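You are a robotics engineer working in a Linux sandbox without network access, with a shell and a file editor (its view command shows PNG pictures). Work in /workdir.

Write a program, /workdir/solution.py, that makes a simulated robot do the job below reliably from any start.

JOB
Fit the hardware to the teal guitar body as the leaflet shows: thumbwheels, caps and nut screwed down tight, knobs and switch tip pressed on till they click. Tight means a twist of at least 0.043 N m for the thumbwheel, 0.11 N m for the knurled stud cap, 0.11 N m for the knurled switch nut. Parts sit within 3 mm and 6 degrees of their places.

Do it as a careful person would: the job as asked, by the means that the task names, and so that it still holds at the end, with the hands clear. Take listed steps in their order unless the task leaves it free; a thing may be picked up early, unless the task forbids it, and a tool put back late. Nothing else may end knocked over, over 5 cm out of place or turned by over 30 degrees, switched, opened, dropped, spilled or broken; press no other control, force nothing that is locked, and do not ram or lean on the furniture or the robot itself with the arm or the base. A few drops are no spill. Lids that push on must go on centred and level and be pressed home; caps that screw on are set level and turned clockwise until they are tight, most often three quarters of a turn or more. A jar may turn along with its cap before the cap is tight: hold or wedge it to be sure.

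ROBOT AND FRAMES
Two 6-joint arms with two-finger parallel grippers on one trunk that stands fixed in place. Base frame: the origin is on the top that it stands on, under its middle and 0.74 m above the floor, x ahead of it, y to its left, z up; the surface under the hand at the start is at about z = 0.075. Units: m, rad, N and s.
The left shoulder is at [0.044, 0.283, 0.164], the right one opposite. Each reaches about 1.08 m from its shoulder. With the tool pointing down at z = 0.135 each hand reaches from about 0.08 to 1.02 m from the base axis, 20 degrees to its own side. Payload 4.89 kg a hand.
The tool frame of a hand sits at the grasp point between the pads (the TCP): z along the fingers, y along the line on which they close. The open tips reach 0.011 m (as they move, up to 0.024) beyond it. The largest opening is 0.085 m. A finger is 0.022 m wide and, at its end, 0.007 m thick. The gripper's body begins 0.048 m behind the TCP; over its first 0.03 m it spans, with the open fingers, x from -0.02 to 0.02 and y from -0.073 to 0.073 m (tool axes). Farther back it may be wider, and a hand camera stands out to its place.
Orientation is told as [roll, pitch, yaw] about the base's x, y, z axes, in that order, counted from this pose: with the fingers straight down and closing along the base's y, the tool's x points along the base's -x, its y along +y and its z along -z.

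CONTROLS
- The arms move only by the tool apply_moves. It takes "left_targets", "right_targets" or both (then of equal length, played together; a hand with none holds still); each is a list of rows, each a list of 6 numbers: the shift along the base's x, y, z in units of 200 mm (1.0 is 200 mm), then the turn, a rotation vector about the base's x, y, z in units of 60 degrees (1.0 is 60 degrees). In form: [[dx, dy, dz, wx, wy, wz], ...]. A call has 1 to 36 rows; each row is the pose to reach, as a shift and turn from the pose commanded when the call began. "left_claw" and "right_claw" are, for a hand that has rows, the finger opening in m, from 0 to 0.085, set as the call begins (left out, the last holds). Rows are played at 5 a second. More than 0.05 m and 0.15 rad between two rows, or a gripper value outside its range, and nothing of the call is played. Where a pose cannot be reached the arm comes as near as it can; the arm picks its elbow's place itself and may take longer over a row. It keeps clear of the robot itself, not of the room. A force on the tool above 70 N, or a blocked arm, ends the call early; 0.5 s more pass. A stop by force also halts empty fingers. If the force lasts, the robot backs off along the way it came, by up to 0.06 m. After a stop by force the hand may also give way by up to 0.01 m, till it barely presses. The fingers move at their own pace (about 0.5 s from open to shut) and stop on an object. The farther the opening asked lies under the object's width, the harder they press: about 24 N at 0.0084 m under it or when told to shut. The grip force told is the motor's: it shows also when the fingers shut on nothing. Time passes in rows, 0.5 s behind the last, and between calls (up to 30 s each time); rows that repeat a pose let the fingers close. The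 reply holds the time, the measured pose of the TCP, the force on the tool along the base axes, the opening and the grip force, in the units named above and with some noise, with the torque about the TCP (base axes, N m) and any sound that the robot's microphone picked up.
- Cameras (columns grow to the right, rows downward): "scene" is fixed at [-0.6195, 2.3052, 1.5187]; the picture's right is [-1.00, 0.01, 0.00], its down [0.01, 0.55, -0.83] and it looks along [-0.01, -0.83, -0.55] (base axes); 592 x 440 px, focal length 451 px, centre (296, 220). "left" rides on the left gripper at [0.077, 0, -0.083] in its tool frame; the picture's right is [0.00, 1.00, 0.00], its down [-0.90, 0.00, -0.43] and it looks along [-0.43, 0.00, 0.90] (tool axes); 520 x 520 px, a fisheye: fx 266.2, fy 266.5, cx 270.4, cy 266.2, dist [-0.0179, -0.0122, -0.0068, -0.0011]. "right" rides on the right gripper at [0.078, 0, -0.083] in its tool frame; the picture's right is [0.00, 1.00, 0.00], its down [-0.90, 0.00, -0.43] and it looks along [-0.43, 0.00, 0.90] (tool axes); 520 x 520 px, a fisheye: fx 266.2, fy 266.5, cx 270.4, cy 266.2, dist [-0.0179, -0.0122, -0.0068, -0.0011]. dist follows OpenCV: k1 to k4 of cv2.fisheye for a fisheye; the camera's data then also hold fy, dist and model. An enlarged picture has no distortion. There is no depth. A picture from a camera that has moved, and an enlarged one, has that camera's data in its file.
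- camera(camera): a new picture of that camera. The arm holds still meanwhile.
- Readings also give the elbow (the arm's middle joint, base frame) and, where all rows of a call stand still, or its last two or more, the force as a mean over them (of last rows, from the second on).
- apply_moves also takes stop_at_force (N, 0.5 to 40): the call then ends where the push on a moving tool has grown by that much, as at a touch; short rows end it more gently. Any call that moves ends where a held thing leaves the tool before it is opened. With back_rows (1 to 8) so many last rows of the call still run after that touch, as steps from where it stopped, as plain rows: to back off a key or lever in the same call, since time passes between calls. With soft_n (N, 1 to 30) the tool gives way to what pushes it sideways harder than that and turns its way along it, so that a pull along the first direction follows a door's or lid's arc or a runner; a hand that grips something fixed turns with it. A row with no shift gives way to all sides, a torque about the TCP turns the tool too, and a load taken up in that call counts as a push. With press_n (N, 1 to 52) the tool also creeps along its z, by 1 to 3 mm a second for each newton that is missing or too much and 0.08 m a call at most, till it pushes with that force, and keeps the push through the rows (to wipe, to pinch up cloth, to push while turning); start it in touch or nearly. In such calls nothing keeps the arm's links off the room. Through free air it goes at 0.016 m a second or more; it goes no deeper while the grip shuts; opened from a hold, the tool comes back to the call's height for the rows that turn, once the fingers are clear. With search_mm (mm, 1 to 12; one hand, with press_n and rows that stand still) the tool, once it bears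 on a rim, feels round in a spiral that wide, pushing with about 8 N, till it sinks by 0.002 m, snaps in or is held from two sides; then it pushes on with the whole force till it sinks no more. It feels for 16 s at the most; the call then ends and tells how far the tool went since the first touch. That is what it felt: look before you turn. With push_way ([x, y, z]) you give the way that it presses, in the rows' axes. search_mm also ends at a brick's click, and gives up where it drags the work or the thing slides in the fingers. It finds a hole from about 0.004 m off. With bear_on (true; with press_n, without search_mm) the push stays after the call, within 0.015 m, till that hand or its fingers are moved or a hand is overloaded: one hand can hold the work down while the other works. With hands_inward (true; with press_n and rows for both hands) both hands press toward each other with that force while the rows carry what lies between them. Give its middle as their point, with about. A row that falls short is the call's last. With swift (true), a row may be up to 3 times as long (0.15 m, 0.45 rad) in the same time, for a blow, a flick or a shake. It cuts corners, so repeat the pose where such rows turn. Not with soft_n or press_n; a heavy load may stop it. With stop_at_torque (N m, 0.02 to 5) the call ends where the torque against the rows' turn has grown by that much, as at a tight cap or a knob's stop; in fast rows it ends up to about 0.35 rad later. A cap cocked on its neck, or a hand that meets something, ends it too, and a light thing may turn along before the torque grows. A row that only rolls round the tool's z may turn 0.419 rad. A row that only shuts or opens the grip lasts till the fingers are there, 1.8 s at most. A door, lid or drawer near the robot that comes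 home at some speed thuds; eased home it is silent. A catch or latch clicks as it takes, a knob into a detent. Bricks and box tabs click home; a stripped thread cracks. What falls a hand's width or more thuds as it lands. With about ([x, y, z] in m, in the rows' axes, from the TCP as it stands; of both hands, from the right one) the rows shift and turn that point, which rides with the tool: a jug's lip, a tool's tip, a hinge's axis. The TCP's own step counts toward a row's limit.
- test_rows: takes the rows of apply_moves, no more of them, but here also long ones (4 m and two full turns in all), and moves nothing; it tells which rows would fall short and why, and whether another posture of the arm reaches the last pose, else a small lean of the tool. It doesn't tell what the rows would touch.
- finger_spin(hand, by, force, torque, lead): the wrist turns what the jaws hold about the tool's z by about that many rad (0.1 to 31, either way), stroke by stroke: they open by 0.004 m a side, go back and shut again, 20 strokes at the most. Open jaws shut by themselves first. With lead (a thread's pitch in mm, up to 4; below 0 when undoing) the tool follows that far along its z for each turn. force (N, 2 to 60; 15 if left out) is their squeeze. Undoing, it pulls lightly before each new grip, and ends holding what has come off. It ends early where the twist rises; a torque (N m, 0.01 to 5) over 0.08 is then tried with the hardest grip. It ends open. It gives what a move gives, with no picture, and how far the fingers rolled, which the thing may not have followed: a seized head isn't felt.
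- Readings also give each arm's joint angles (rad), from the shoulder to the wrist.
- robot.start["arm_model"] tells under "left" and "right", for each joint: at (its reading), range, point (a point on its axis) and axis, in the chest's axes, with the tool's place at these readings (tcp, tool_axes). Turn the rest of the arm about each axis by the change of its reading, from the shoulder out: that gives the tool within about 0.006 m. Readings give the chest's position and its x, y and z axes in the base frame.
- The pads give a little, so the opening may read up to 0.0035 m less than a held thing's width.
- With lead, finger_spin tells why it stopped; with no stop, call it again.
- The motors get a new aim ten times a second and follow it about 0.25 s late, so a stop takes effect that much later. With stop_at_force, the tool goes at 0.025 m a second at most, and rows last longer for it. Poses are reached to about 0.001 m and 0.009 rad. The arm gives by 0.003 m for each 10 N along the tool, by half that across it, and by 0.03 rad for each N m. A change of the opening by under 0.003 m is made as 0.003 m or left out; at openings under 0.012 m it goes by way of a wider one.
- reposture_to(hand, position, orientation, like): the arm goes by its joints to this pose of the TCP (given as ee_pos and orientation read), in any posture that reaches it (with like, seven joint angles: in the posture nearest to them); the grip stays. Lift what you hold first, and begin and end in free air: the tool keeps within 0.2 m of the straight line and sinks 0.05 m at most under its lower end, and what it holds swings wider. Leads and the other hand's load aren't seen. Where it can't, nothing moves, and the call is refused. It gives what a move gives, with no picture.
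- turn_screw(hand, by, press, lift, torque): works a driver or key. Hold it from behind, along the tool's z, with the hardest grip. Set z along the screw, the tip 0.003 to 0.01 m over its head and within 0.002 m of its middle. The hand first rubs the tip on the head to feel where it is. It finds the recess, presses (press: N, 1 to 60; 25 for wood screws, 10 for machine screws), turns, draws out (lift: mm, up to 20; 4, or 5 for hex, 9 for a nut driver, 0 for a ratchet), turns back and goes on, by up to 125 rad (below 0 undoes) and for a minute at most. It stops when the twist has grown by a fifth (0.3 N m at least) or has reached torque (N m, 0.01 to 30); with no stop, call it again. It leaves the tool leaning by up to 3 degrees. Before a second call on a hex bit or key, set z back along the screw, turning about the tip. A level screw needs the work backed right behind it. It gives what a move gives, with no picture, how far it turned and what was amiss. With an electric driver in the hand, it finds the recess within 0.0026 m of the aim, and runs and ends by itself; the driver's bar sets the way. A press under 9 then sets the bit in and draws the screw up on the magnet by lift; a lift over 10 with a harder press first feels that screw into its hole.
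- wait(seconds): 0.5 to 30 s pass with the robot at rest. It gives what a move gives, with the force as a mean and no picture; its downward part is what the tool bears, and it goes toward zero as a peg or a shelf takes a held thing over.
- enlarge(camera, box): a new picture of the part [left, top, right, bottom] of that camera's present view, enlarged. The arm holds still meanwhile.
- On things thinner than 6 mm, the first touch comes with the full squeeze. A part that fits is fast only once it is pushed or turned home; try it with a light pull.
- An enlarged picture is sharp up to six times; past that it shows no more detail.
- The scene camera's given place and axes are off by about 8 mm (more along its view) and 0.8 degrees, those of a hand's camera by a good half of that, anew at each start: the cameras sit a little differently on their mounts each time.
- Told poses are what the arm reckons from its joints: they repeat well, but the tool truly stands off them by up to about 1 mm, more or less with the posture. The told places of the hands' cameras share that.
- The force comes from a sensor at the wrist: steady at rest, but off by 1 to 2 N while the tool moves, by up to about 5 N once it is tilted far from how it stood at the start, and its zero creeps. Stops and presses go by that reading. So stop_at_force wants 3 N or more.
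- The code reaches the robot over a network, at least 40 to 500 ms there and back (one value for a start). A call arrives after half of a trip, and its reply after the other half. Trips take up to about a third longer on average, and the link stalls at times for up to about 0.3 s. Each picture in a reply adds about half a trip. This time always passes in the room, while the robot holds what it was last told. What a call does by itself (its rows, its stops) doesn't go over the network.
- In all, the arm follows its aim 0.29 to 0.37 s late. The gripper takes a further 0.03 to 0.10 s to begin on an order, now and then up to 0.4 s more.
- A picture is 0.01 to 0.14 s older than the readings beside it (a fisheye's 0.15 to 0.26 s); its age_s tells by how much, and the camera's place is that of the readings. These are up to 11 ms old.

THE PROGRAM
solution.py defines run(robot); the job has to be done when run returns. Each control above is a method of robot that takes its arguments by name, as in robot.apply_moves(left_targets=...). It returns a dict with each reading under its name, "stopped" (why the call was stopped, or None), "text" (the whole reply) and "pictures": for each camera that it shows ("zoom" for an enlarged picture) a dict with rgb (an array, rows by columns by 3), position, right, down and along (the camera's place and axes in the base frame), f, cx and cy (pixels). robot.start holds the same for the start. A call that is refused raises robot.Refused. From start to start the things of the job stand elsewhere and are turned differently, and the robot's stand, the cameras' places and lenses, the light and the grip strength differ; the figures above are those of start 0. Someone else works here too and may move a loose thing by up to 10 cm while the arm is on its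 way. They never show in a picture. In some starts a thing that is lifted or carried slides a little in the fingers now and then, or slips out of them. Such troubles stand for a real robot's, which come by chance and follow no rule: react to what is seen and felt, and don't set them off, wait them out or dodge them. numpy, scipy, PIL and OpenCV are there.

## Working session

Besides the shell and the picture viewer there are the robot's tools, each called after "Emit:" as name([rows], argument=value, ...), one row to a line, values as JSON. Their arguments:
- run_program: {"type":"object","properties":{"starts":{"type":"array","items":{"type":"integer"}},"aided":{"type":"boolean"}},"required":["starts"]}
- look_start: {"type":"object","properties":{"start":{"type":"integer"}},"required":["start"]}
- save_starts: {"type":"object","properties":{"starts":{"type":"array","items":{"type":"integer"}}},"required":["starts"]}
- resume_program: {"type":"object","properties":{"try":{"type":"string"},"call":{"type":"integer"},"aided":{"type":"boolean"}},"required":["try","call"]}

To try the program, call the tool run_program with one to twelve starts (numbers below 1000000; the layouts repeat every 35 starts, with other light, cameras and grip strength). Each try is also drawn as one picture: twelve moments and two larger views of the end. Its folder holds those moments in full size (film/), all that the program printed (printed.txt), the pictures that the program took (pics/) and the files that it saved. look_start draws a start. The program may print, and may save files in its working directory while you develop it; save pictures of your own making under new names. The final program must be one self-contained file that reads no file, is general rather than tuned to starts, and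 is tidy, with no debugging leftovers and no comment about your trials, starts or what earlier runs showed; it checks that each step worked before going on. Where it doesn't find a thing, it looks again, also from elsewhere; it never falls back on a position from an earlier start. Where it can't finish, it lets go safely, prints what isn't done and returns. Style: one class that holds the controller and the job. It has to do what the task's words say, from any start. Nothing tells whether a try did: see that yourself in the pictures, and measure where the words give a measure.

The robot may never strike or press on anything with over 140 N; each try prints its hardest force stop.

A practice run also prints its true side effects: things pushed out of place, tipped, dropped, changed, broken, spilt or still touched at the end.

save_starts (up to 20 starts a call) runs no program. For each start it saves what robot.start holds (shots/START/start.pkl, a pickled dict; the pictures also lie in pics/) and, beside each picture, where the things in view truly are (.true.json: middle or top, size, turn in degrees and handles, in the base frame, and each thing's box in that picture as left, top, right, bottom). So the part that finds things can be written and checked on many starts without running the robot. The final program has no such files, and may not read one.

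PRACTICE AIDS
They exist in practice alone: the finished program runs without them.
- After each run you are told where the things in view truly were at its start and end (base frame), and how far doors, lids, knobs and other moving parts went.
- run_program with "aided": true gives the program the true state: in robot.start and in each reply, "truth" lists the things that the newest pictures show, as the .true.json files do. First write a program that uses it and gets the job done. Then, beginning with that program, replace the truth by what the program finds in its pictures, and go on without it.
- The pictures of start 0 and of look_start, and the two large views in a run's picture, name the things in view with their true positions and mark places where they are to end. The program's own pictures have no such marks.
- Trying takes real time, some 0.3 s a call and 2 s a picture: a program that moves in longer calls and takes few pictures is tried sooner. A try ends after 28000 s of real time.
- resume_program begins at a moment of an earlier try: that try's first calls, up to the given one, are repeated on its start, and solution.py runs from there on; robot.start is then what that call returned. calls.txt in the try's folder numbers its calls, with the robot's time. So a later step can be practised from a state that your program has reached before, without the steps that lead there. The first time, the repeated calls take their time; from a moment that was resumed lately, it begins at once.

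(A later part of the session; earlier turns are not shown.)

```bash
cd /workdir && wc -l src/*.py && cat dev/build.sh && cat dev/devbase.py
```

```text
  244 src/10_geometry.py
  180 src/20_parts.py
  244 src/30_vision.py
  283 src/50_control.py
  175 src/60_find.py
  271 src/70_job.py
 1397 total
#!/bin/bash
# build.sh [experiment] : joins src/*.py (and the dev wrapper + experiment) into solution.py
cd /workdir
cat src/*.py > dev/sol.py
if [ -n "$1" ]; then cat dev/sol.py dev/devbase.py "$1" > solution.py; else cp dev/sol.py solution.py; fi
python3 -m py_compile solution.py


import pickle, time, base64, traceback
np.set_printoptions(precision=2,suppress=True,linewidth=200)
_log=open('log.txt','w')
def log(*a): print(*a,file=_log,flush=True)
def mm(p): return np.round(np.array(p)*1000,1)
def ps(P): return '%s r%s'%(mm(P[:3,3]),np.round(np.degrees(Rotation.from_matrix(P[:3,:3]).as_euler('xyz')),1))
def st(s): return '%s y%.2f t%.2f'%(mm(s[:3]),s[3],s[4])
_print=print
def print(*a,**k):
    if 'file' in k: return _print(*a,**k)
    log('>>>',*a); _print(*a)
class Spy:
    def __init__(s,r): s.r=r; s.last=None; s.calls=0; s.tests=0; s.start=r.start; s.Refused=r.Refused; s.fails=[]
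    def __getattr__(s,k):
        f=getattr(s.r,k)
        def g(**kw):
            s.calls+=1; s.last=f(**kw)
            if k=='test_rows':
                s.tests+=1
                if 'every row' not in s.last['text']: s.fails.append(s.last['text'][:260])
            return s.last
        return g
_best=best_fit; Q=[]
def best_fit(*a):
    r=_best(*a); Q.append(r); return r
class Dev(GuitarFitter):
    tag=''; count=0; saved=None
    def __init__(self,robot):
        spy=Spy(robot)
        if self.saved:
            d=pickle.loads(base64.b64decode(self.saved)); spy.start=dict(robot.start,pictures=d['lens'],arm_model={h:dict(point=[[d['base'][h].real,d['base'][h].imag]]) for h in HANDS})
        super().__init__(spy)
        if self.saved:
            for k in ('mount','aim','body','shelf','kit','board','working'): setattr(self,k,d[k])
            self.loose=[Record(shape=SHAPES[k],pose=p,score=s) for k,p,s in d['loose']]
            for s,(a,b) in zip(self.steps,d['steps']): s.on,s.done=a,b
            spy.calls=d['calls']
    def snap(self,name):
        d={k:getattr(self,k) for k in ('mount','aim','body','shelf','kit','board','working','base')}
        d.update(lens={h:{k:v for k,v in l.items() if k!='rgb'} for h,l in self.lens.items()},loose=[((t.shape.name,t.shape.rest),t.pose,t.score) for t in self.loose],steps=[(s.on,s.done) for s in self.steps],calls=self.robot.calls)
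        pickle.dump(d,open('snap_%s.pkl'%name,'wb'))
    def get_ready(self):
        if not self.saved: super().get_ready()
    def enlarge(self,hand,box):
        v=super().enlarge(hand,box); Dev.count+=1; v.n=Dev.count
        d=dict(v.__dict__); d['image']=np.round(v.image).astype(np.uint8); d['hand']=hand; d['gap']=self.gap(hand); d['tag']=self.tag; d['truth']=self.robot.last.get('truth'); d['clear']=np.packbits(v.clear)
        d['body']=self.body; d['held']=self.load.held if self.load else None
        pickle.dump(d,open('v%03d.pkl'%Dev.count,'wb')); return v
    def say(self,hand,what=''):
        s=self.state
        extra=[l for l in s['text'].split('\n') if l and not l.startswith(('left_','right_','time','chest','left joints','right joints'))]
        log('   ',what,'c%d t%.0f'%(self.robot.calls,s['time']),mm(s[hand+'_ee_pos']),np.array(s[hand+'_orientation']).round(3).tolist(),'F',s[hand+'_wrist_force'],'Tz',s[hand+'_ft_torque'][2],'gap %.1f'%(self.gap(hand)*1000),'|',' '.join(extra).replace('the force on the tool changed by as much as was asked; the commanded pose now lies on the row\'s line, as far along as the tool got','force')[:400])
    def play(self,hand,stances,claw=None,**o):
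        try: super().play(hand,stances,claw,**o)
        finally:
            t=self.state['text']
            if o or claw==0 or self.state['stopped'] or 'heard' in t or 'out of reach' in t: self.say(hand,'%s%s goal %s'%(o or '',' shut' if claw==0 else '',mm(stances[-1][:3])))
    def lose_load(self):
        self.say(self.load.hand,'LOST'); super().lose_load()
    def spin(self,hand,turns,step):
        r=super().spin(hand,turns,step); self.say(hand,'spin %.1f'%turns); return r
    def calibrate(self,hand):
        self.tag='cal'; q=super().calibrate(hand); log('cal',hand,'%.2f'%q); return q
    def scan(self,hand,y):
        self.tag='scan'; return super().scan(hand,y)
    def go(self,hand,options,but=None):
        n=self.robot.tests; self.robot.fails=[]; t0=time.process_time(); o=super().go(hand,options,but)
        if len(options)>1 or not o: log('  go',hand,st(o.stances[-1])+' gap %.0f room %.1f'%(o.gap*1000,1000*self.room(hand,o.stances,o.gap,self.obstacles(but)).min()) if o else 'NONE','tests',self.robot.tests-n,'cpu %.1f'%(time.process_time()-t0),self.robot.fails[:1] or '')
        return o
    def find_body(self,views):
        r=super().find_body(views); log('body',r,ps(Q[-1][0]),'q%.2f'%Q[-1][1]); return r
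    def take_stock(self,views,thorough):
        super().take_stock(views,thorough); log('stock v%d shelf'%Dev.count,self.shelf,'kit',self.kit,'board',None if self.board is None else mm(self.board[:2,3]))
        log('   ','; '.join('%s%s %s %.2f'%(t.shape.name,'' if t.shape.rest=='upright' else '/'+t.shape.rest,mm(t.pose[:3,3]).astype(int),t.score) for t in self.loose))
    def sight(self,hand,thing):
        self.tag='sight '+thing.shape.name; b=thing.pose; del Q[:]; r=super().sight(hand,thing); log('  sight v%d'%Dev.count,thing.shape.name,thing.shape.rest,r,ps(thing.pose),'d',mm((thing.pose-b)[:2,3]),'q',['%.2f'%q[1] for q in Q]); return r
    def locate(self,hand,step):
        self.tag='site '+step.name; b=self.site(step); del Q[:]; n=Dev.count+1
        try: super().locate(hand,step)
        finally: log('  site v%d'%n,ps(self.site(step)),'d',mm((self.site(step)-b)[:2,3]),'coarse',mm((Q[0][0]-b)[:2,3]),'q%.2f'%Q[0][1])
    def measure_load(self,lean):
        self.tag='held '+self.load.shape.name; h,q=super().measure_load(lean); d=inverse(self.load.held)@h; log('  held v%d'%Dev.count,mm(h[:3,3]),'d',ps(d),'q%.2f'%q); return h,q
    def inspect(self,hand,step):
        self.tag='inspect '+step.name; del Q[:]; n=Dev.count+1; b=self.site(step)
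        try: return super().inspect(hand,step)
        finally: log('  inspect v%d'%n,ps(inverse(b)@Q[0][0]),'q%.2f'%Q[0][1])
    def put_down(self):
        log('  put_down'); super().put_down()
    def carry_out(self,step):
        if step.done: return
        k=self.steps.index(step); self.snap('%02d'%k); log('== STEP',k,step.name,'call',self.robot.calls,'t%.0f'%self.state['time']); super().carry_out(step)
def run(robot):
    try: Dev(robot).run()
    except Exception: log(traceback.format_exc()); raise
```

```bash
cd /workdir && ls src && cat src/0* src/10_geometry.py src/20_parts.py
```

```text
10_geometry.py
20_parts.py
30_vision.py
50_control.py
60_find.py
70_job.py
"""Fits the hardware to the teal guitar body, in the order of the leaflet.

Everything is located by matching edge models to enlarged pictures of the hand cameras, whose
mounts are first calibrated on the finger pads. Each part is fetched, measured in the hand, set on
its place, made fast and checked before the next one is begun.
"""
from collections import Counter
from functools import lru_cache
from types import SimpleNamespace

import cv2
import numpy as np
from scipy import fft
from scipy.spatial.transform import Rotation

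MM = 0.001
HANDS = ("left", "right")
OTHER = {"left": "right", "right": "left"}
SIDE = {"left": 1.0, "right": -1.0}
DOWN = np.diag([-1.0, 1.0, -1.0])
UP = np.array([0.0, 0.0, 1.0])
RAISE = np.array([0.0, 0.0, 1.0, 0.0, 0.0])
FULL_OPEN = 0.085
PAD_WIDTH = 0.022
TUMBLE_TILT = 1.05


class Record(SimpleNamespace):
    """A set of named values that equals only itself."""
    __eq__, __ne__, __hash__ = object.__eq__, object.__ne__, object.__hash__


# ---------------------------------------------------------------------------------- geometry
# A pose is a 4 x 4 matrix. A stance is the TCP's x, y and z, the tool's yaw, and its tilt about the
# closing line, which is positive with the camera on the upper side.

def frame(position=(0, 0, 0), axes=np.eye(3)):
    pose = np.eye(4)
    pose[:3, :3], pose[:3, 3] = axes, position
    return pose


def turn(x=0.0, y=0.0, z=0.0):
    return Rotation.from_rotvec([x, y, z]).as_matrix()


def flat(x, y, z, yaw=0.0):
    return frame((x, y, z), turn(z=yaw))


def tool_axes(yaw, tilt):
    return turn(z=yaw) @ turn(y=tilt) @ DOWN


def pose_of(stance):
    return frame(stance[:3], tool_axes(*stance[3:]))


def forward(yaw):
    """The level direction from the fingers to the camera's side."""
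    return np.array([-np.cos(yaw), -np.sin(yaw), 0.0])


def between(start, end, step):
    """Stances from start on to end, step metres and a small turn apart at most."""
    way = end - start
    count = max(1, int(np.ceil(max(np.linalg.norm(way[:3]) / step, np.hypot(*way[3:]) / 0.13))))
    return [start + way * (k + 1) / count for k in range(count)]


def inverse(pose):
    return frame(-pose[:3, :3].T @ pose[:3, 3], pose[:3, :3].T)


def carry(pose, points):
    return np.asarray(points, float) @ pose[:3, :3].T + pose[:3, 3]


def heading(pose):
    return np.arctan2(pose[1, 0], pose[0, 0])


def wrap(angle, period=2 * np.pi):
    return (angle + period / 2) % period - period / 2


def spot(pose):
    """Where a pose stands, as the complex number x + iy."""
    return complex(pose[0, 3], pose[1, 3])


def box(xs, ys, zs):
    return np.array([(x, y, z) for x in xs for y in ys for z in zs], float)


def prism(points):
    """The upright prism that encloses points: its corners as complex numbers, and its top."""
    return cv2.convexHull(points[:, :2].astype(np.float32))[:, 0] @ [1, 1j], points[:, 2].max()


def outside(corners, spots):
    """How far spots lie outside a polygon."""
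    start = corners - np.asarray(spots)[..., None] + 1e-9
    end = np.roll(start, -1, axis=-1)
    side = end - start
    share = np.clip(-(start * side.conj()).real / abs(side) ** 2, 0, 1)
    return np.where(abs(np.angle(end / start).sum(axis=-1)) > 1, 0, abs(start + share * side).min(axis=-1))


def clearance(prisms, balls, enough=0.03):
    """The room between the prisms and each set of balls (x, y, z, radius), counted up to enough."""
    spots, heights, radii = balls[..., 0] + 1j * balls[..., 1], balls[..., 2], balls[..., 3]
    room = np.full(spots.shape, enough)
    for corners, top in prisms:
        middle = corners.mean()
        near = (heights - radii < top + enough) & (abs(spots - middle) < abs(corners - middle).max() + radii + enough)
        distance = np.hypot(outside(corners, spots[near]), np.maximum(heights[near] - top, 0))
        room[near] = np.minimum(room[near], distance - radii[near])
    return room.min(axis=-1)


def tip_reach(gap):
    """How far the finger tips stand beyond the TCP at this opening."""
    return float(np.interp(gap, [0, 0.018, 0.03, 0.04, 0.05, 0.06, 0.072, 0.0852],
                           [0.0243, 0.0242, 0.0234, 0.0224, 0.0209, 0.0188, 0.0155, 0.0108]))


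def gripper_blocks(gap):
    """Blocks that enclose the pads, fingers, knuckles, links and palm: their corners in the tool frame."""
    half, tip = gap / 2 / MM, tip_reach(gap) / MM
    spans = [(11, half, half + 7, tip - 38, tip), (8, half + 6, half + 13, tip - 30, tip - 16),
             (10, half, half + 20, tip - 44, tip - 30), (15, half, half + 31, tip - 58, tip - 43),
             (20, 10, half / 2 + 46, tip - 78, tip - 58), (20, 0, 70, -95, tip - 78), (38, 0, 38, -95, -78)]
    return [box((-wide, wide), (side * inner, side * outer), (root, end)) * MM
            for wide, inner, outer, root, end in spans for side in (-1, 1)]


@lru_cache
def gripper_points(gap):
    """Points along the edges of the gripper's blocks and of its camera, in the tool frame."""
    points = []
    for block in gripper_blocks(gap) + [box((40, 108), (-25, 25), (-115, -72)) * MM]:
        low, high = block.min(axis=0), block.max(axis=0)
        grid = box(*(np.linspace(a, b, int((b - a) / 0.014) + 2) for a, b in zip(low, high)))
        points.append(grid[((grid == low) | (grid == high)).sum(axis=1) >= 2])
    return np.vstack(points)


# ------------------------------------------------------------------------------- edge models
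# An edge model is an array with one row for each sample: its place and direction. Lengths are given
# in mm. A model that depends on the point of view is a function of the eye's place in its frame.

def line(start, end, count):
    start, end = np.array(start, float) * MM, np.array(end, float) * MM
    share = (np.arange(count)[:, None] + 0.5) / count
    along = (end - start) / np.linalg.norm(end - start)
    return np.hstack([start + share * (end - start), np.tile(along, (count, 1))])


def arc(x, y, z, radius, count, first=0.0, last=2 * np.pi):
    angle = first + (np.arange(count) + 0.5) / count * (last - first)
    c, s, zero = np.cos(angle), np.sin(angle), np.zeros(count)
    places = np.column_stack([x + radius * c, y + radius * s, z + zero]) * MM
    return np.column_stack([places, -s, c, zero])


def polygon(corners, z, spacing, trim=0.0):
    edges = []
    for a, b in zip(np.array(corners, float), np.roll(corners, -1, axis=0)):
        length = np.linalg.norm(b - a)
        cut = (b - a) * trim / length
        edges.append(line((*(a + cut), z), (*(b - cut), z), max(2, round(length / spacing))))
    return np.vstack(edges)


def rectangle(x, y, z, width, length, spacing, trim=1.5):
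    corners = [(x + a * width / 2, y + b * length / 2) for a, b in ((-1, -1), (1, -1), (1, 1), (-1, 1))]
    return polygon(corners, z, spacing, trim)


def flanks(radius, low, high, eye, count):
    """The two outlines of an upright cylinder."""
    sides = np.arctan2(eye[1], eye[0]) + np.array([-0.5, 0.5]) * np.pi
    feet = [(radius * np.cos(side), radius * np.sin(side)) for side in sides]
    return np.vstack([line((*foot, low), (*foot, high), count) for foot in feet])


def near_rim(z, radius, eye, count, half=1.4):
    middle = np.arctan2(eye[1], eye[0])
    return arc(0, 0, z, radius, count, middle - half, middle + half)


def lathed(*profile):
    """The model of a convex turned shape, from the heights and radii of its rims."""
    rims = [(profile[0][0], 0), *profile, (profile[-1][0], 0)]

    def model(eye):
        away, above, middle = np.hypot(*eye[:2]) / MM, eye[2] / MM, np.arctan2(eye[1], eye[0])
        facing = [np.arccos(np.clip(((zb - za) * ra - (ra - rb) * (above - za)) / ((zb - za) * away + 1e-9), -1, 1))
                  for (za, ra), (zb, rb) in zip(rims, rims[1:])]
        edges = [near_rim(z, radius, eye, int(1.5 * half * radius) + 2, half)
                 for (z, radius), half in zip(profile, np.maximum(facing[:-1], facing[1:])) if half > 0.3]
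        for (za, ra), (zb, rb), half in zip(profile, profile[1:], facing[1:]):
            for side in (middle - half, middle + half) if 0 < half < np.pi else ():
                c, s = np.cos(side), np.sin(side)
                edges.append(line((ra * c, ra * s, za), (rb * c, rb * s, zb), int(np.hypot(zb - za, rb - ra)) + 1))
        return np.vstack(edges)
    return model


def circles(z, *radii):
    edges = np.vstack([arc(0, 0, z, radius, int(12 + 3 * radius)) for radius in radii])
    return lambda eye: edges


def placed(model, *poses):
    """The model made of copies of a model at these poses."""
    def copy(pose, eye):
        edges = model(carry(inverse(pose), eye))
        return np.hstack([carry(pose, edges[:, :3]), edges[:, 3:] @ pose[:3, :3].T])
    return lambda eye: np.vstack([copy(pose, eye) for pose in poses])


def joined(*models):
    return lambda eye: np.vstack([model(eye) for model in models])


def at(x, y, z=0):
    return frame(np.array([x, y, z]) * MM)


def finger_edges(side):
    """Edges of one fully opened finger's pad, in the tool frame."""
    face, rubber, back = (side * (42.7 + depth) for depth in (0.0, 1.59, 6.63))
    root, tip = -26.8, 10.76
    return np.vstack([
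        line((11, rubber, root + 2), (11, rubber, tip - 8), 16),
        line((11, back, root + 2), (11, back, tip - 8), 16),
        line((-11, face, root + 2), (-11, face, tip - 8), 16),
        line((-9, face, root), (9, face, root), 10),
        line((-4, face, tip), (4, face, tip), 10),
        line((-9.95, face, 8.89), (-9.13, face, 9.71), 4),
        line((11, rubber + side / 2, root), (11, back - side / 2, root), 6),
        line((10.09, face + side / 2, 8.71), (10.09, back - side / 2, 8.71), 8)])


# ------------------------------------------------------------------------------------- parts
# A shape is a part in one way of resting. Its frame lies on the ground under its middle, y along
# its length. A lying part has its top toward y.

def pickup_edges(eye):
    return np.vstack([arc(x, y, 25.3, 2.5, 10) for x in (-9, 9) for y in range(-25, 26, 10)])


def ring_edges(eye):
    return np.vstack([rectangle(0, 0, 8, 46, 90, 3.5, 4), rectangle(0, 0, 8, 37.6, 69.6, 3.5)]
                     + [arc(x, y, 8, 1.3, 6) for x in (-18, 18) for y in (-40, 40)])


def bridge_edges(eye):
    return np.vstack([rectangle(0, 0, 8.3, 12.5, 88, 2, 1)] + [arc(0, y, 8.3, 2.7, 18) for y in (-37, 37)])


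def tailpiece_edges(eye):
    return np.vstack([line((x, y * 34, 10.2), (x, y * 50, 10.2), 10) for x in (-8.8, 8.8) for y in (-1, 1)]
                     + [line((-8, y, 10.2), (8, y, 10.2), 10) for y in (-51, 51)]
                     + [arc(0, y, 10.2, 3.8, 20) for y in (-41, 41)])


def cylinder(radius, height):
    rim = arc(0, 0, 0, radius, 12)[:, :3]
    return np.vstack([rim, rim + UP * height * MM])


def shape(name, edges, width, length, height, grip, least, rest="upright"):
    """grip: how high above the ground the finger tips end; least: the score that a match needs."""
    is_round = width == length and rest != "lying"
    hull = cylinder(width / 2, height) if is_round else box((-1, 1), (-1, 1), (0, 2)) * (width, length, height) * MM / 2
    yaws = [0.0] if is_round else np.radians(np.arange(0, 360, 10) if rest == "lying" else np.arange(0, 180, 4))
    return Record(name=name, rest=rest, edges=edges, width=width * MM, length=length * MM, height=height * MM,
                  grip=grip * MM, least=least, round=is_round, hull=hull, yaws=yaws)


def toppled(name, outline, width, height, least):
    """The shapes of a turned part that lies on its side or stands on its head."""
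    lying = frame((0, -height / 2 * MM, width / 2 * MM), turn(x=-np.pi / 2))
    flipped = frame((0, 0, height * MM), turn(x=np.pi))
    return [shape(name, placed(outline, lying), width, height, width, 0.7, least, "lying"),
            shape(name, placed(outline, flipped), width, width, height, 0.7, least, "flipped")]


TIP_OUTLINE = lathed((0, 5), (12.9, 5), (15, 3))
SHAPES = {(each.name, each.rest): each for each in [
    shape("thumbwheel", circles(5.2, 8.7, 2.6), 18, 18, 5, -1, 0.7),
    shape("tailpiece", tailpiece_edges, 17.6, 102, 15, 3, 0.45),
    shape("saddle bridge", bridge_edges, 12.5, 88, 13, 1.5, 0.5),
    shape("stud cap", circles(12, 7), 16, 16, 12, 3, 0.65),
    shape("silver pickup", pickup_edges, 36, 68, 25, 16, 0.45),
    shape("black pickup", pickup_edges, 36, 68, 25, 16, 0.45),
    shape("pickup ring", ring_edges, 46, 90, 8, 2, 0.55),
    shape("switch plate", circles(2, 17, 6.6), 34, 34, 2, -3, 0.6),
    shape("switch nut", circles(6, 9.2, 6.3), 19, 19, 6, -1, 0.7),
    shape("switch tip", TIP_OUTLINE, 10, 10, 15, 4, 0.5),
    shape("gold knob", circles(16.2, 11.5, 7), 25, 25, 16, 4, 0.52),
    shape("black knob", circles(16.2, 11.5, 7), 25, 25, 16, 4, 0.52),
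    *toppled("switch tip", TIP_OUTLINE, 10, 15, 0.4)]}

ON_PEGS = ("thumbwheel", "switch plate", "switch nut")
BOARD_TOP, PEG_SEAT, PEG_TOP = 0.005, 0.0174, 0.021
BOARD = box((-0.06, 0.06), (-0.06, 0.06), (BOARD_TOP,))
PEGS = box((-0.03, 0.03), (-0.03, 0.03), (0,))
SHELF_TOP, KIT_TOP = 0.075, 0.15


def level_slack(shape, across):
    """The slack of a fit that leaves a shape level and at its height."""
    return [across, across, 0.1, 1e-3, 1e-3, 1e-4 if shape.round else 0.05]


def grasp(thing, yaw, tilt, span, shift):
    """The stance for taking a thing across span, shift metres from its middle.

    The pads' lowest corner ends at the shape's grip height. For a tumble the thing has to stand out
    as far as the other corner, which will be the lowest when the hand has turned.
    """
    shape, ground, lean = thing.shape, thing.pose[2, 3], np.copysign(1, tilt + 1e-6)
    grip = shape.grip if ground == PEG_SEAT else max(shape.grip, 0.5 * MM)
    rise, slope = min((shape.height + max(grip, 0)) / 2 - grip, 6 * MM), np.tan(abs(tilt)) + 1e-6
    ahead = (min(rise / slope, PAD_WIDTH / np.cos(tilt) - rise * slope) - rise * slope) / 2
    if tilt == TUMBLE_TILT:
        ahead = PAD_WIDTH * np.cos(tilt) - shape.length / 2 - 0.5 * MM
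    corner = thing.pose[:3, 3] + UP * grip + forward(yaw) * (shift - lean * ahead)
    return np.r_[corner - tool_axes(yaw, tilt) @ (-lean * PAD_WIDTH / 2, 0, tip_reach(span)), yaw, tilt]


# -------------------------------------------------------------------------------------- body
# The body's frame lies on its top face, in the middle of the bridge cavity, x toward the neck.

BODY_TOP = 0.042
BODY_OUTLINE = np.array([
    (-199, -15), (-185, 60), (-150, 110), (-110, 141), (-60, 154), (-10, 140), (30, 118), (72, 106), (120, 116),
    (165, 128), (205, 118), (229, 82), (222, 52), (212, 27), (128, 27), (128, -28), (205, -29), (165, -35),
    (152, -52), (165, -72), (175, -95), (160, -115), (130, -121), (90, -111), (50, -104), (10, -118), (-30, -143),
    (-80, -154), (-130, -140), (-170, -100), (-192, -55)])
POSTS = [(-50, -37), (-50, 37)]
STUDS = [(-100, -41), (-100, 41)]
CAVITIES = [(0, 0), (94, 0)]
SHAFTS = [(-14, -90), (-62, -118), (-110, -96), (-156, -68)]
SWITCH = (156.2, 82.1)


def post_edges(eye):
    return np.vstack([arc(0, 0, 4.2, 5.5, 24), flanks(1.9, 8, 18, eye, 8), arc(0, 0, 20.2, 1.15, 8)])


def wheel_on_post_edges(eye):
    return np.vstack([arc(0, 0, 9.4, 8.7, 32), flanks(1.9, 12, 19, eye, 6), arc(0, 0, 20.2, 1.15, 8)])


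def stud_end_edges(eye):
    return np.vstack([flanks(3, 14, 19, eye, 6), arc(0, 0, 20.4, 2, 14)])


def stud_edges(eye):
    return np.vstack([arc(0, 0, 2.3, 7.5, 28), stud_end_edges(eye)])


def tailpiece_end_edges(eye):
    return np.vstack([arc(0, 0, 12.5, 3.8, 20)] + [line((x, -7, 12.5), (x, 7, 12.5), 10) for x in (-8.8, 8.8)])


def shaft_edges(eye):
    corners = [(6.05 * np.cos(a), 6.05 * np.sin(a)) for a in np.arange(6) * np.pi / 3]
    return np.vstack([polygon(corners, 3.1, 1.5, 0.5), flanks(3, 7, 13, eye, 4), arc(0, 0, 14.2, 2.3, 14)])


def lever_edges(eye):
    return np.vstack([near_rim(8.5, 5, eye, 24, 2.3), flanks(1.95, 14, 20, eye, 6), arc(0, 0, 21.8, 1.26, 10)])


def switch_edges(eye):
    return np.vstack([near_rim(0, 6, eye, 14), flanks(6, 1, 7, eye, 4), lever_edges(eye)])


def cavity_edges(eye):
    return rectangle(0, 0, 0, 37.3, 69.3, 3)


def copies(model, places):
    return placed(model, *(at(*place) for place in places))


FIXTURES = [(post_edges, POSTS), (stud_edges, STUDS), (shaft_edges, SHAFTS), (cavity_edges, CAVITIES),
            (switch_edges, [SWITCH])]


def step(name, place, marks, top, rest, final=None, floor=0, pitch=0, twist=0):
    """One part to fit.

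    marks: the models by which its site is found, coarse to fine. Heights over the body's face, in mm:
    top, of what the part goes over; rest, of its foot when set on; final, of its foot when screwed or
    pressed home; floor, of what the finger tips must stay above. twist: in N m, for a thread.
    """
    return Record(name=name, shape=SHAPES[name, "upright"], site=at(*place), marks=marks, top=top * MM,
                  rest=rest * MM, final=(rest if final is None else final) * MM, floor=floor * MM,
                  pitch=pitch * MM, twist=twist, on=False, done=False)


def leaflet():
    """The steps of the job, in their order."""
    return [
        *(step("thumbwheel", post, [post_edges], 20.2, 9, 4.2, pitch=0.8, twist=0.085) for post in POSTS),
        step("tailpiece", (-100, 0), [copies(stud_edges, [(0, -41), (0, 41)])], 20.4, 2.3),
        step("saddle bridge", (-50, 0), [copies(wheel_on_post_edges, [(0, -37), (0, 37)])], 20.2, 9.2),
        *(step("stud cap", stud, [joined(tailpiece_end_edges, stud_end_edges), stud_end_edges], 20.4, 17.5, 12.4,
               floor=17.3, pitch=1.25, twist=0.17) for stud in STUDS),
        step("silver pickup", CAVITIES[0], [cavity_edges], 0, -12),
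        step("black pickup", CAVITIES[1], [cavity_edges], 0, -12),
        *(step("pickup ring", cavity, [placed(pickup_edges, at(0, 0, -12))], 13.3, 0) for cavity in CAVITIES),
        step("switch plate", SWITCH, [switch_edges], 21.8, 0),
        step("switch nut", SWITCH, [lever_edges], 21.8, 7.5, 2, floor=2, pitch=1, twist=0.17),
        step("switch tip", SWITCH, [joined(circles(8, 9.2), lever_edges), lever_edges], 21.8, 14, 11, floor=8),
        *(step("gold knob", shaft, [shaft_edges], 14.2, 4.8, 3) for shaft in SHAFTS[:2]),
        *(step("black knob", shaft, [shaft_edges], 14.2, 4.8, 3) for shaft in SHAFTS[2:])]cat: 'src/0*': No such file or directory
```

```bash
cd /workdir && cat src/30_vision.py
```

```text
# ------------------------------------------------------------------------------------ vision
# A view is an enlarged picture with its pinhole data and its camera's pose in the base frame.

def project(view, points):
    local = carry(inverse(view.pose), points)
    return local[..., :2] / np.maximum(local[..., 2:], 1e-4) * view.f + view.centre


def sample(image, pixels):
    pixels = pixels.astype(np.float32)
    return cv2.remap(image, pixels[..., 0], pixels[..., 1], cv2.INTER_LINEAR, borderMode=cv2.BORDER_REPLICATE)


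def in_picture(view, pixels):
    """Which pixels lie in the picture and are not covered by the gripper."""
    inside = ((pixels > 3) & (pixels < np.array(view.clear.shape[::-1]) - 4)).all(axis=-1)
    spots = np.where(inside[..., None], pixels, 0).astype(int)
    return inside & view.clear[spots[..., 1], spots[..., 0]]


def cover(view, points):
    """Marks what a convex solid hides in a view."""
    covered = np.zeros(view.clear.shape, np.uint8)
    cv2.fillConvexPoly(covered, cv2.convexHull(project(view, points).clip(-2e4, 2e4).astype(np.int32)), 1)
    view.clear &= covered == 0


def trace(view, pose, edges):
    """Pixels and picture normals of a model's samples."""
    pixels = project(view, carry(pose, edges[:, :3]))
    along = project(view, carry(pose, edges[:, :3] + 1e-4 * edges[:, 3:])) - pixels
    along /= np.linalg.norm(along, axis=1, keepdims=True) + 1e-12
    return pixels, along[:, ::-1] * [-1, 1]


def nearest_edges(view, pixels, normals, reach):
    """For each sample, the offset along its normal of the likeliest edge, and its contrast."""
    steps = np.arange(-reach - 1.5, reach + 1.6, 0.5)
    probes = pixels[:, None] + steps[:, None] * normals[:, None]
    along = (normals[:, ::-1] * [-1, 1])[:, None]
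    profile = sum(sample(view.image, probes + k * along) for k in (-1.5, 0, 1.5)) / 3
    slope = np.linalg.norm(profile[:, 2:] - profile[:, :-2], axis=2)
    before, here, after = slope[:, :-2], slope[:, 1:-1], slope[:, 2:]
    peaks = np.where((here >= before) & (here >= after), here, 0)
    steps = steps[2:-2]
    best = (peaks / (peaks + 8) * np.exp(-(steps / reach) ** 2)).argmax(axis=1)
    at = np.arange(len(best)), best
    bend = np.minimum(before[at] - 2 * here[at] + after[at], -1e-6)
    return steps[best] + 0.25 * np.clip((before[at] - after[at]) / bend, -2, 2), peaks[at]


def magnification(view, pose):
    """Pixels to the metre at a pose."""
    return view.f / carry(inverse(view.pose), pose[:3, 3])[2]


def refine(views, model, pose, slack, reaches=(1.5, 1.0, 0.7, 0.5, 0.45)):
    """Moves a model onto the pictures' edges.

    slack: how far the pose may be off along (mm) and about (rad) its own axes; reaches: the search
    width of each round, in mm. Returns the pose and the share of samples that lie on an edge.
    """
    slack, change = np.array(slack, float), np.zeros(6)

    def moved(amount):
        return pose @ frame(amount[:3] * slack[:3] * MM, turn(*amount[3:] * slack[3:]))

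    for reach in reaches:
        now, found = moved(change), []
        for view in views:
            edges = model(carry(inverse(now), view.pose[:3, 3]))
            pixels, normals = trace(view, now, edges)
            seen = in_picture(view, pixels)
            if seen.sum() < 4:
                continue
            edges, pixels, normals = edges[seen], pixels[seen], normals[seen]
            per_mm = MM * magnification(view, now @ frame(edges[:, :3].mean(axis=0)))
            width = max(2.0, reach * per_mm)
            offsets, contrast = nearest_edges(view, pixels, normals, width)
            shifts = [project(view, carry(moved(change + 1e-3 * axis), edges[:, :3])) - pixels for axis in np.eye(6)]
            found.append(np.column_stack([np.einsum("kni,ni->nk", shifts, normals) * 1e3, offsets, contrast,
                                          np.tile([max(0.8, width / 3), max(1.0, 0.25 * per_mm)], (len(edges), 1))]))
        if not found:
            return pose, 0.0
        rows, (offsets, contrast, scale, tolerance) = np.vstack(found)[:, :6], np.vstack(found)[:, 6:].T
        trust = np.where(contrast > 3, contrast / (contrast + 8), 0)
        shift = np.zeros(6)
        for power in (1, 1, 1, 2, 2, 2):
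            weight = trust / (1 + ((offsets - rows @ shift) / scale) ** 2) ** power / scale ** 2
            shift = np.linalg.solve(rows.T @ (rows * weight[:, None]) + np.eye(6), rows.T @ (weight * offsets) - change)
        change += shift
        hits = (np.abs(offsets - rows @ shift) < tolerance) & (contrast > 3)
    return moved(change), float(hits.mean())


def best_fit(views, model, poses, *options):
    """Refines each of the poses and returns the one that fits best, with its share."""
    return max((refine(views, model, pose, *options) for pose in poses), key=lambda fit: fit[1])


def edge_field(image, softness):
    """Edge directions as complex numbers of doubled angle, of length near 1 on clear edges."""
    gx, gy = (cv2.Sobel(image, cv2.CV_32F, dx, 1 - dx) / 8 for dx in (1, 0))
    xx, yy, xy = (gx * gx).sum(axis=2), (gy * gy).sum(axis=2), (gx * gy).sum(axis=2)
    return ((xx - yy + 2j * xy) / (xx + yy + softness ** 2)).astype(np.complex64)


def shifted_onto_edges(view, model, pose, reach):
    """The pose, shifted across the picture by about reach metres at most, that lays a model best on edges."""
    edges = model(carry(inverse(pose), view.pose[:3, 3]))
    scale = magnification(view, pose @ frame(edges[:, :3].mean(axis=0)))
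    reach = int(reach * scale) + 1
    pixels, normals = trace(view, pose, edges)
    field = np.pad(edge_field(view.image, 6) * view.clear, 2 * reach + 1)
    height, width = view.clear.shape
    score = np.zeros((2 * reach + 1, 2 * reach + 1))
    for (u, v), (nx, ny) in zip(np.round(pixels).astype(int), normals):
        if -reach <= u < width + reach and -reach <= v < height + reach:
            patch = field[v + reach + 1:v + 3 * reach + 2, u + reach + 1:u + 3 * reach + 2]
            score += (patch * (nx - 1j * ny) ** 2).real
    row, column = np.unravel_index(cv2.GaussianBlur(score, (0, 0), 1.0).argmax(), score.shape)
    return frame(view.pose[:3, :2] @ (np.array([column, row]) - reach) / scale) @ pose


def slid_onto_edges(view, model, pose, reach):
    """As shifted_onto_edges, but the pose keeps its height."""
    shifted = shifted_onto_edges(view, model, pose, reach)
    ray = shifted[:3, 3] - view.pose[:3, 3]
    return frame(ray * (pose[2, 3] - shifted[2, 3]) / ray[2]) @ shifted


def top_view(view, level, low, high, cell):
    """The picture as a map of a level plane, rows along y, with where it shows the plane."""
    x, y = np.meshgrid(np.arange(low[0], high[0], cell), np.arange(low[1], high[1], cell))
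    points = np.dstack([x, y, np.full_like(x, level)])
    pixels = project(view, points)
    shrink = cell * view.f / np.linalg.norm(points.mean(axis=(0, 1)) - view.pose[:3, 3])
    image = cv2.GaussianBlur(view.image, (0, 0), shrink / 2.5) if shrink > 2 else view.image
    return sample(image, pixels), in_picture(view, pixels)


def footprint(view, level):
    """The corners, low and high, of the part of a level plane that a view shows."""
    corners = np.array([(u, v) for u in (0, view.clear.shape[1]) for v in (0, view.clear.shape[0])])
    rays = np.column_stack([(corners - view.centre) / view.f, np.ones(4)]) @ view.pose[:3, :3].T
    spots = view.pose[:2, 3] + rays[:, :2] * (view.pose[2, 3] - level) / np.maximum(-rays[:, 2:], 0.7)
    return spots.min(axis=0), spots.max(axis=0)


def matches(view, edges, ground, yaws, cell, count, area=None):
    """The best places for a flat model that stands on the ground level, as (score, pose)."""
    level = ground + edges[:, 2].mean()
    low, high = area or footprint(view, level)
    image, shown = top_view(view, level, low, high, cell)
    field = edge_field(image, 5) * (cv2.erode(shown.astype(np.uint8), np.ones((3, 3))) > 0)
    field = cv2.GaussianBlur(field.view(np.float32).reshape(*shown.shape, 2), (0, 0), 0.7).view(np.complex64)[..., 0]
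    radius = int(np.abs(edges[:, :2]).max() / cell) + 2
    size = [fft.next_fast_len(length + radius) for length in shown.shape]
    spectrum = fft.fft2(field, size)
    best, best_yaw = np.full(shown.shape, -1.0), np.zeros(shown.shape)
    for yaw in yaws:
        spots = (edges[:, 0] + 1j * edges[:, 1]) * np.exp(1j * yaw) / cell
        stencil = np.zeros(size, np.complex64)
        np.add.at(stencil, (np.round(spots.imag).astype(int), np.round(spots.real).astype(int)),
                  -((edges[:, 3] + 1j * edges[:, 4]) * np.exp(1j * yaw)) ** 2 / len(edges))
        score = fft.ifft2(spectrum * fft.fft2(stencil).conj()).real[:shown.shape[0], :shown.shape[1]]
        best_yaw[score > best] = yaw
        best = np.maximum(best, score)
    found = []
    for _ in range(count):
        row, column = np.unravel_index(best.argmax(), best.shape)
        found.append((best[row, column], flat(low[0] + column * cell, low[1] + row * cell, ground,
                                              best_yaw[row, column])))
        cv2.circle(best, (int(column), int(row)), int(12 * MM / cell), -1, -1)
    return found


def colour(view, pose, points):
    """The median red, green and blue at these points of a thing."""
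    return np.median(sample(view.image, project(view, carry(pose, points))[None])[0], axis=0)


def has_its_colour(view, shape, pose):
    """Whether a match has the colours that tell its part from others of a like outline."""
    if shape.name in ("silver pickup", "black pickup"):
        poles = colour(view, pose, box((-9, 9), range(-25, 26, 10), (25.3,)) * MM)
        cover = colour(view, pose, box((0,), range(-25, 26, 5), (25,)) * MM)
        return (poles[2] > cover[2]) == (shape.name == "black pickup")
    if shape.name in ("gold knob", "black knob"):
        eye = carry(inverse(pose), view.pose[:3, 3])
        patches = arc(0, 0, 16, 9.5, 24), near_rim(9, 12.2, eye, 12, 0.9)
        warmth = max(colour(view, pose, patch[:, :3]) @ (1, 0, -1) for patch in patches)
        return (warmth > 50) == (shape.name == "gold knob")
    if shape.name == "switch tip":
        red, _, blue = colour(view, pose, box((-2, 0, 2), (-2, 0, 2), (0.8 * shape.height / MM,)) * MM)
        return red - blue > max(70, 0.42 * red)
    return True


def candidates(view, shape, ground, area=None, count=4):
    """The things of this shape that seem to stand on a level, best first."""
    cell = (0.5 if area else 0.7 if shape.length < 0.04 else 1.0) * MM
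    return [Record(shape=shape, pose=pose, score=score)
            for score, pose in matches(view, shape.edges(UP), ground, shape.yaws, cell, count, area)
            if score > shape.least and has_its_colour(view, shape, pose)]


def distinct(things, wanted):
    """The likeliest of these things that do not overlap, as many of each name as are wanted."""
    chosen, wanted = [], Counter(wanted)
    for thing in sorted(things, key=lambda t: (-min(int(t.shape.length / 0.02), 2), t.shape.least - t.score)):
        taken = (prism(carry(other.pose, other.shape.hull))[0] for other in chosen)
        if wanted[thing.shape.name] > 0 and all(outside(each, spot(thing.pose)) > 0.4 * thing.shape.width
                                                for each in taken):
            chosen.append(thing)
            wanted[thing.shape.name] -= 1
    return chosen


def shelf_front(views, beyond):
    """The x of the long straight edges, on the bench and at the shelf's top, that lie beyond the body."""
    profile = 0
    for view in views:
        for level in (0, SHELF_TOP):
            image, shown = top_view(view, level, (beyond, -0.5), (beyond + 0.3, 0.7), MM)
            profile = profile + (edge_field(image, 5).real * cv2.erode(shown.astype(np.uint8), None)).sum(axis=0)
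    return beyond + cv2.GaussianBlur(profile[None], (0, 0), 1.5).argmax() * MM


def kit_corner(views, shelf, right_of):
    """The near left corner of the bluish mat under the amplifier kit, or None where there is none."""
    low, cell, total, count = np.array([0.17, right_of - 0.5]), 4 * MM, 0, 0
    for view in views:
        image, shown = top_view(view, 0, low, (shelf, right_of), cell)
        total, count = total + shown * (image[..., 2] + 1) / (image[..., 0] + 1), count + shown
    blueness = total / np.maximum(count, 1)
    blue = (blueness > 1.4 * np.percentile(blueness[count > 0], 25)).astype(np.uint8)
    _, _, blobs, _ = cv2.connectedComponentsWithStats(cv2.morphologyEx(blue, cv2.MORPH_OPEN, np.ones((2, 2))))
    blobs = [blob for blob in blobs[1:] if blob[cv2.CC_STAT_WIDTH] * cell > 0.1]
    if not blobs:
        return None
    return low + cell * np.array([min(blob[0] for blob in blobs), max(blob[1] + blob[3] for blob in blobs) - 1])
```

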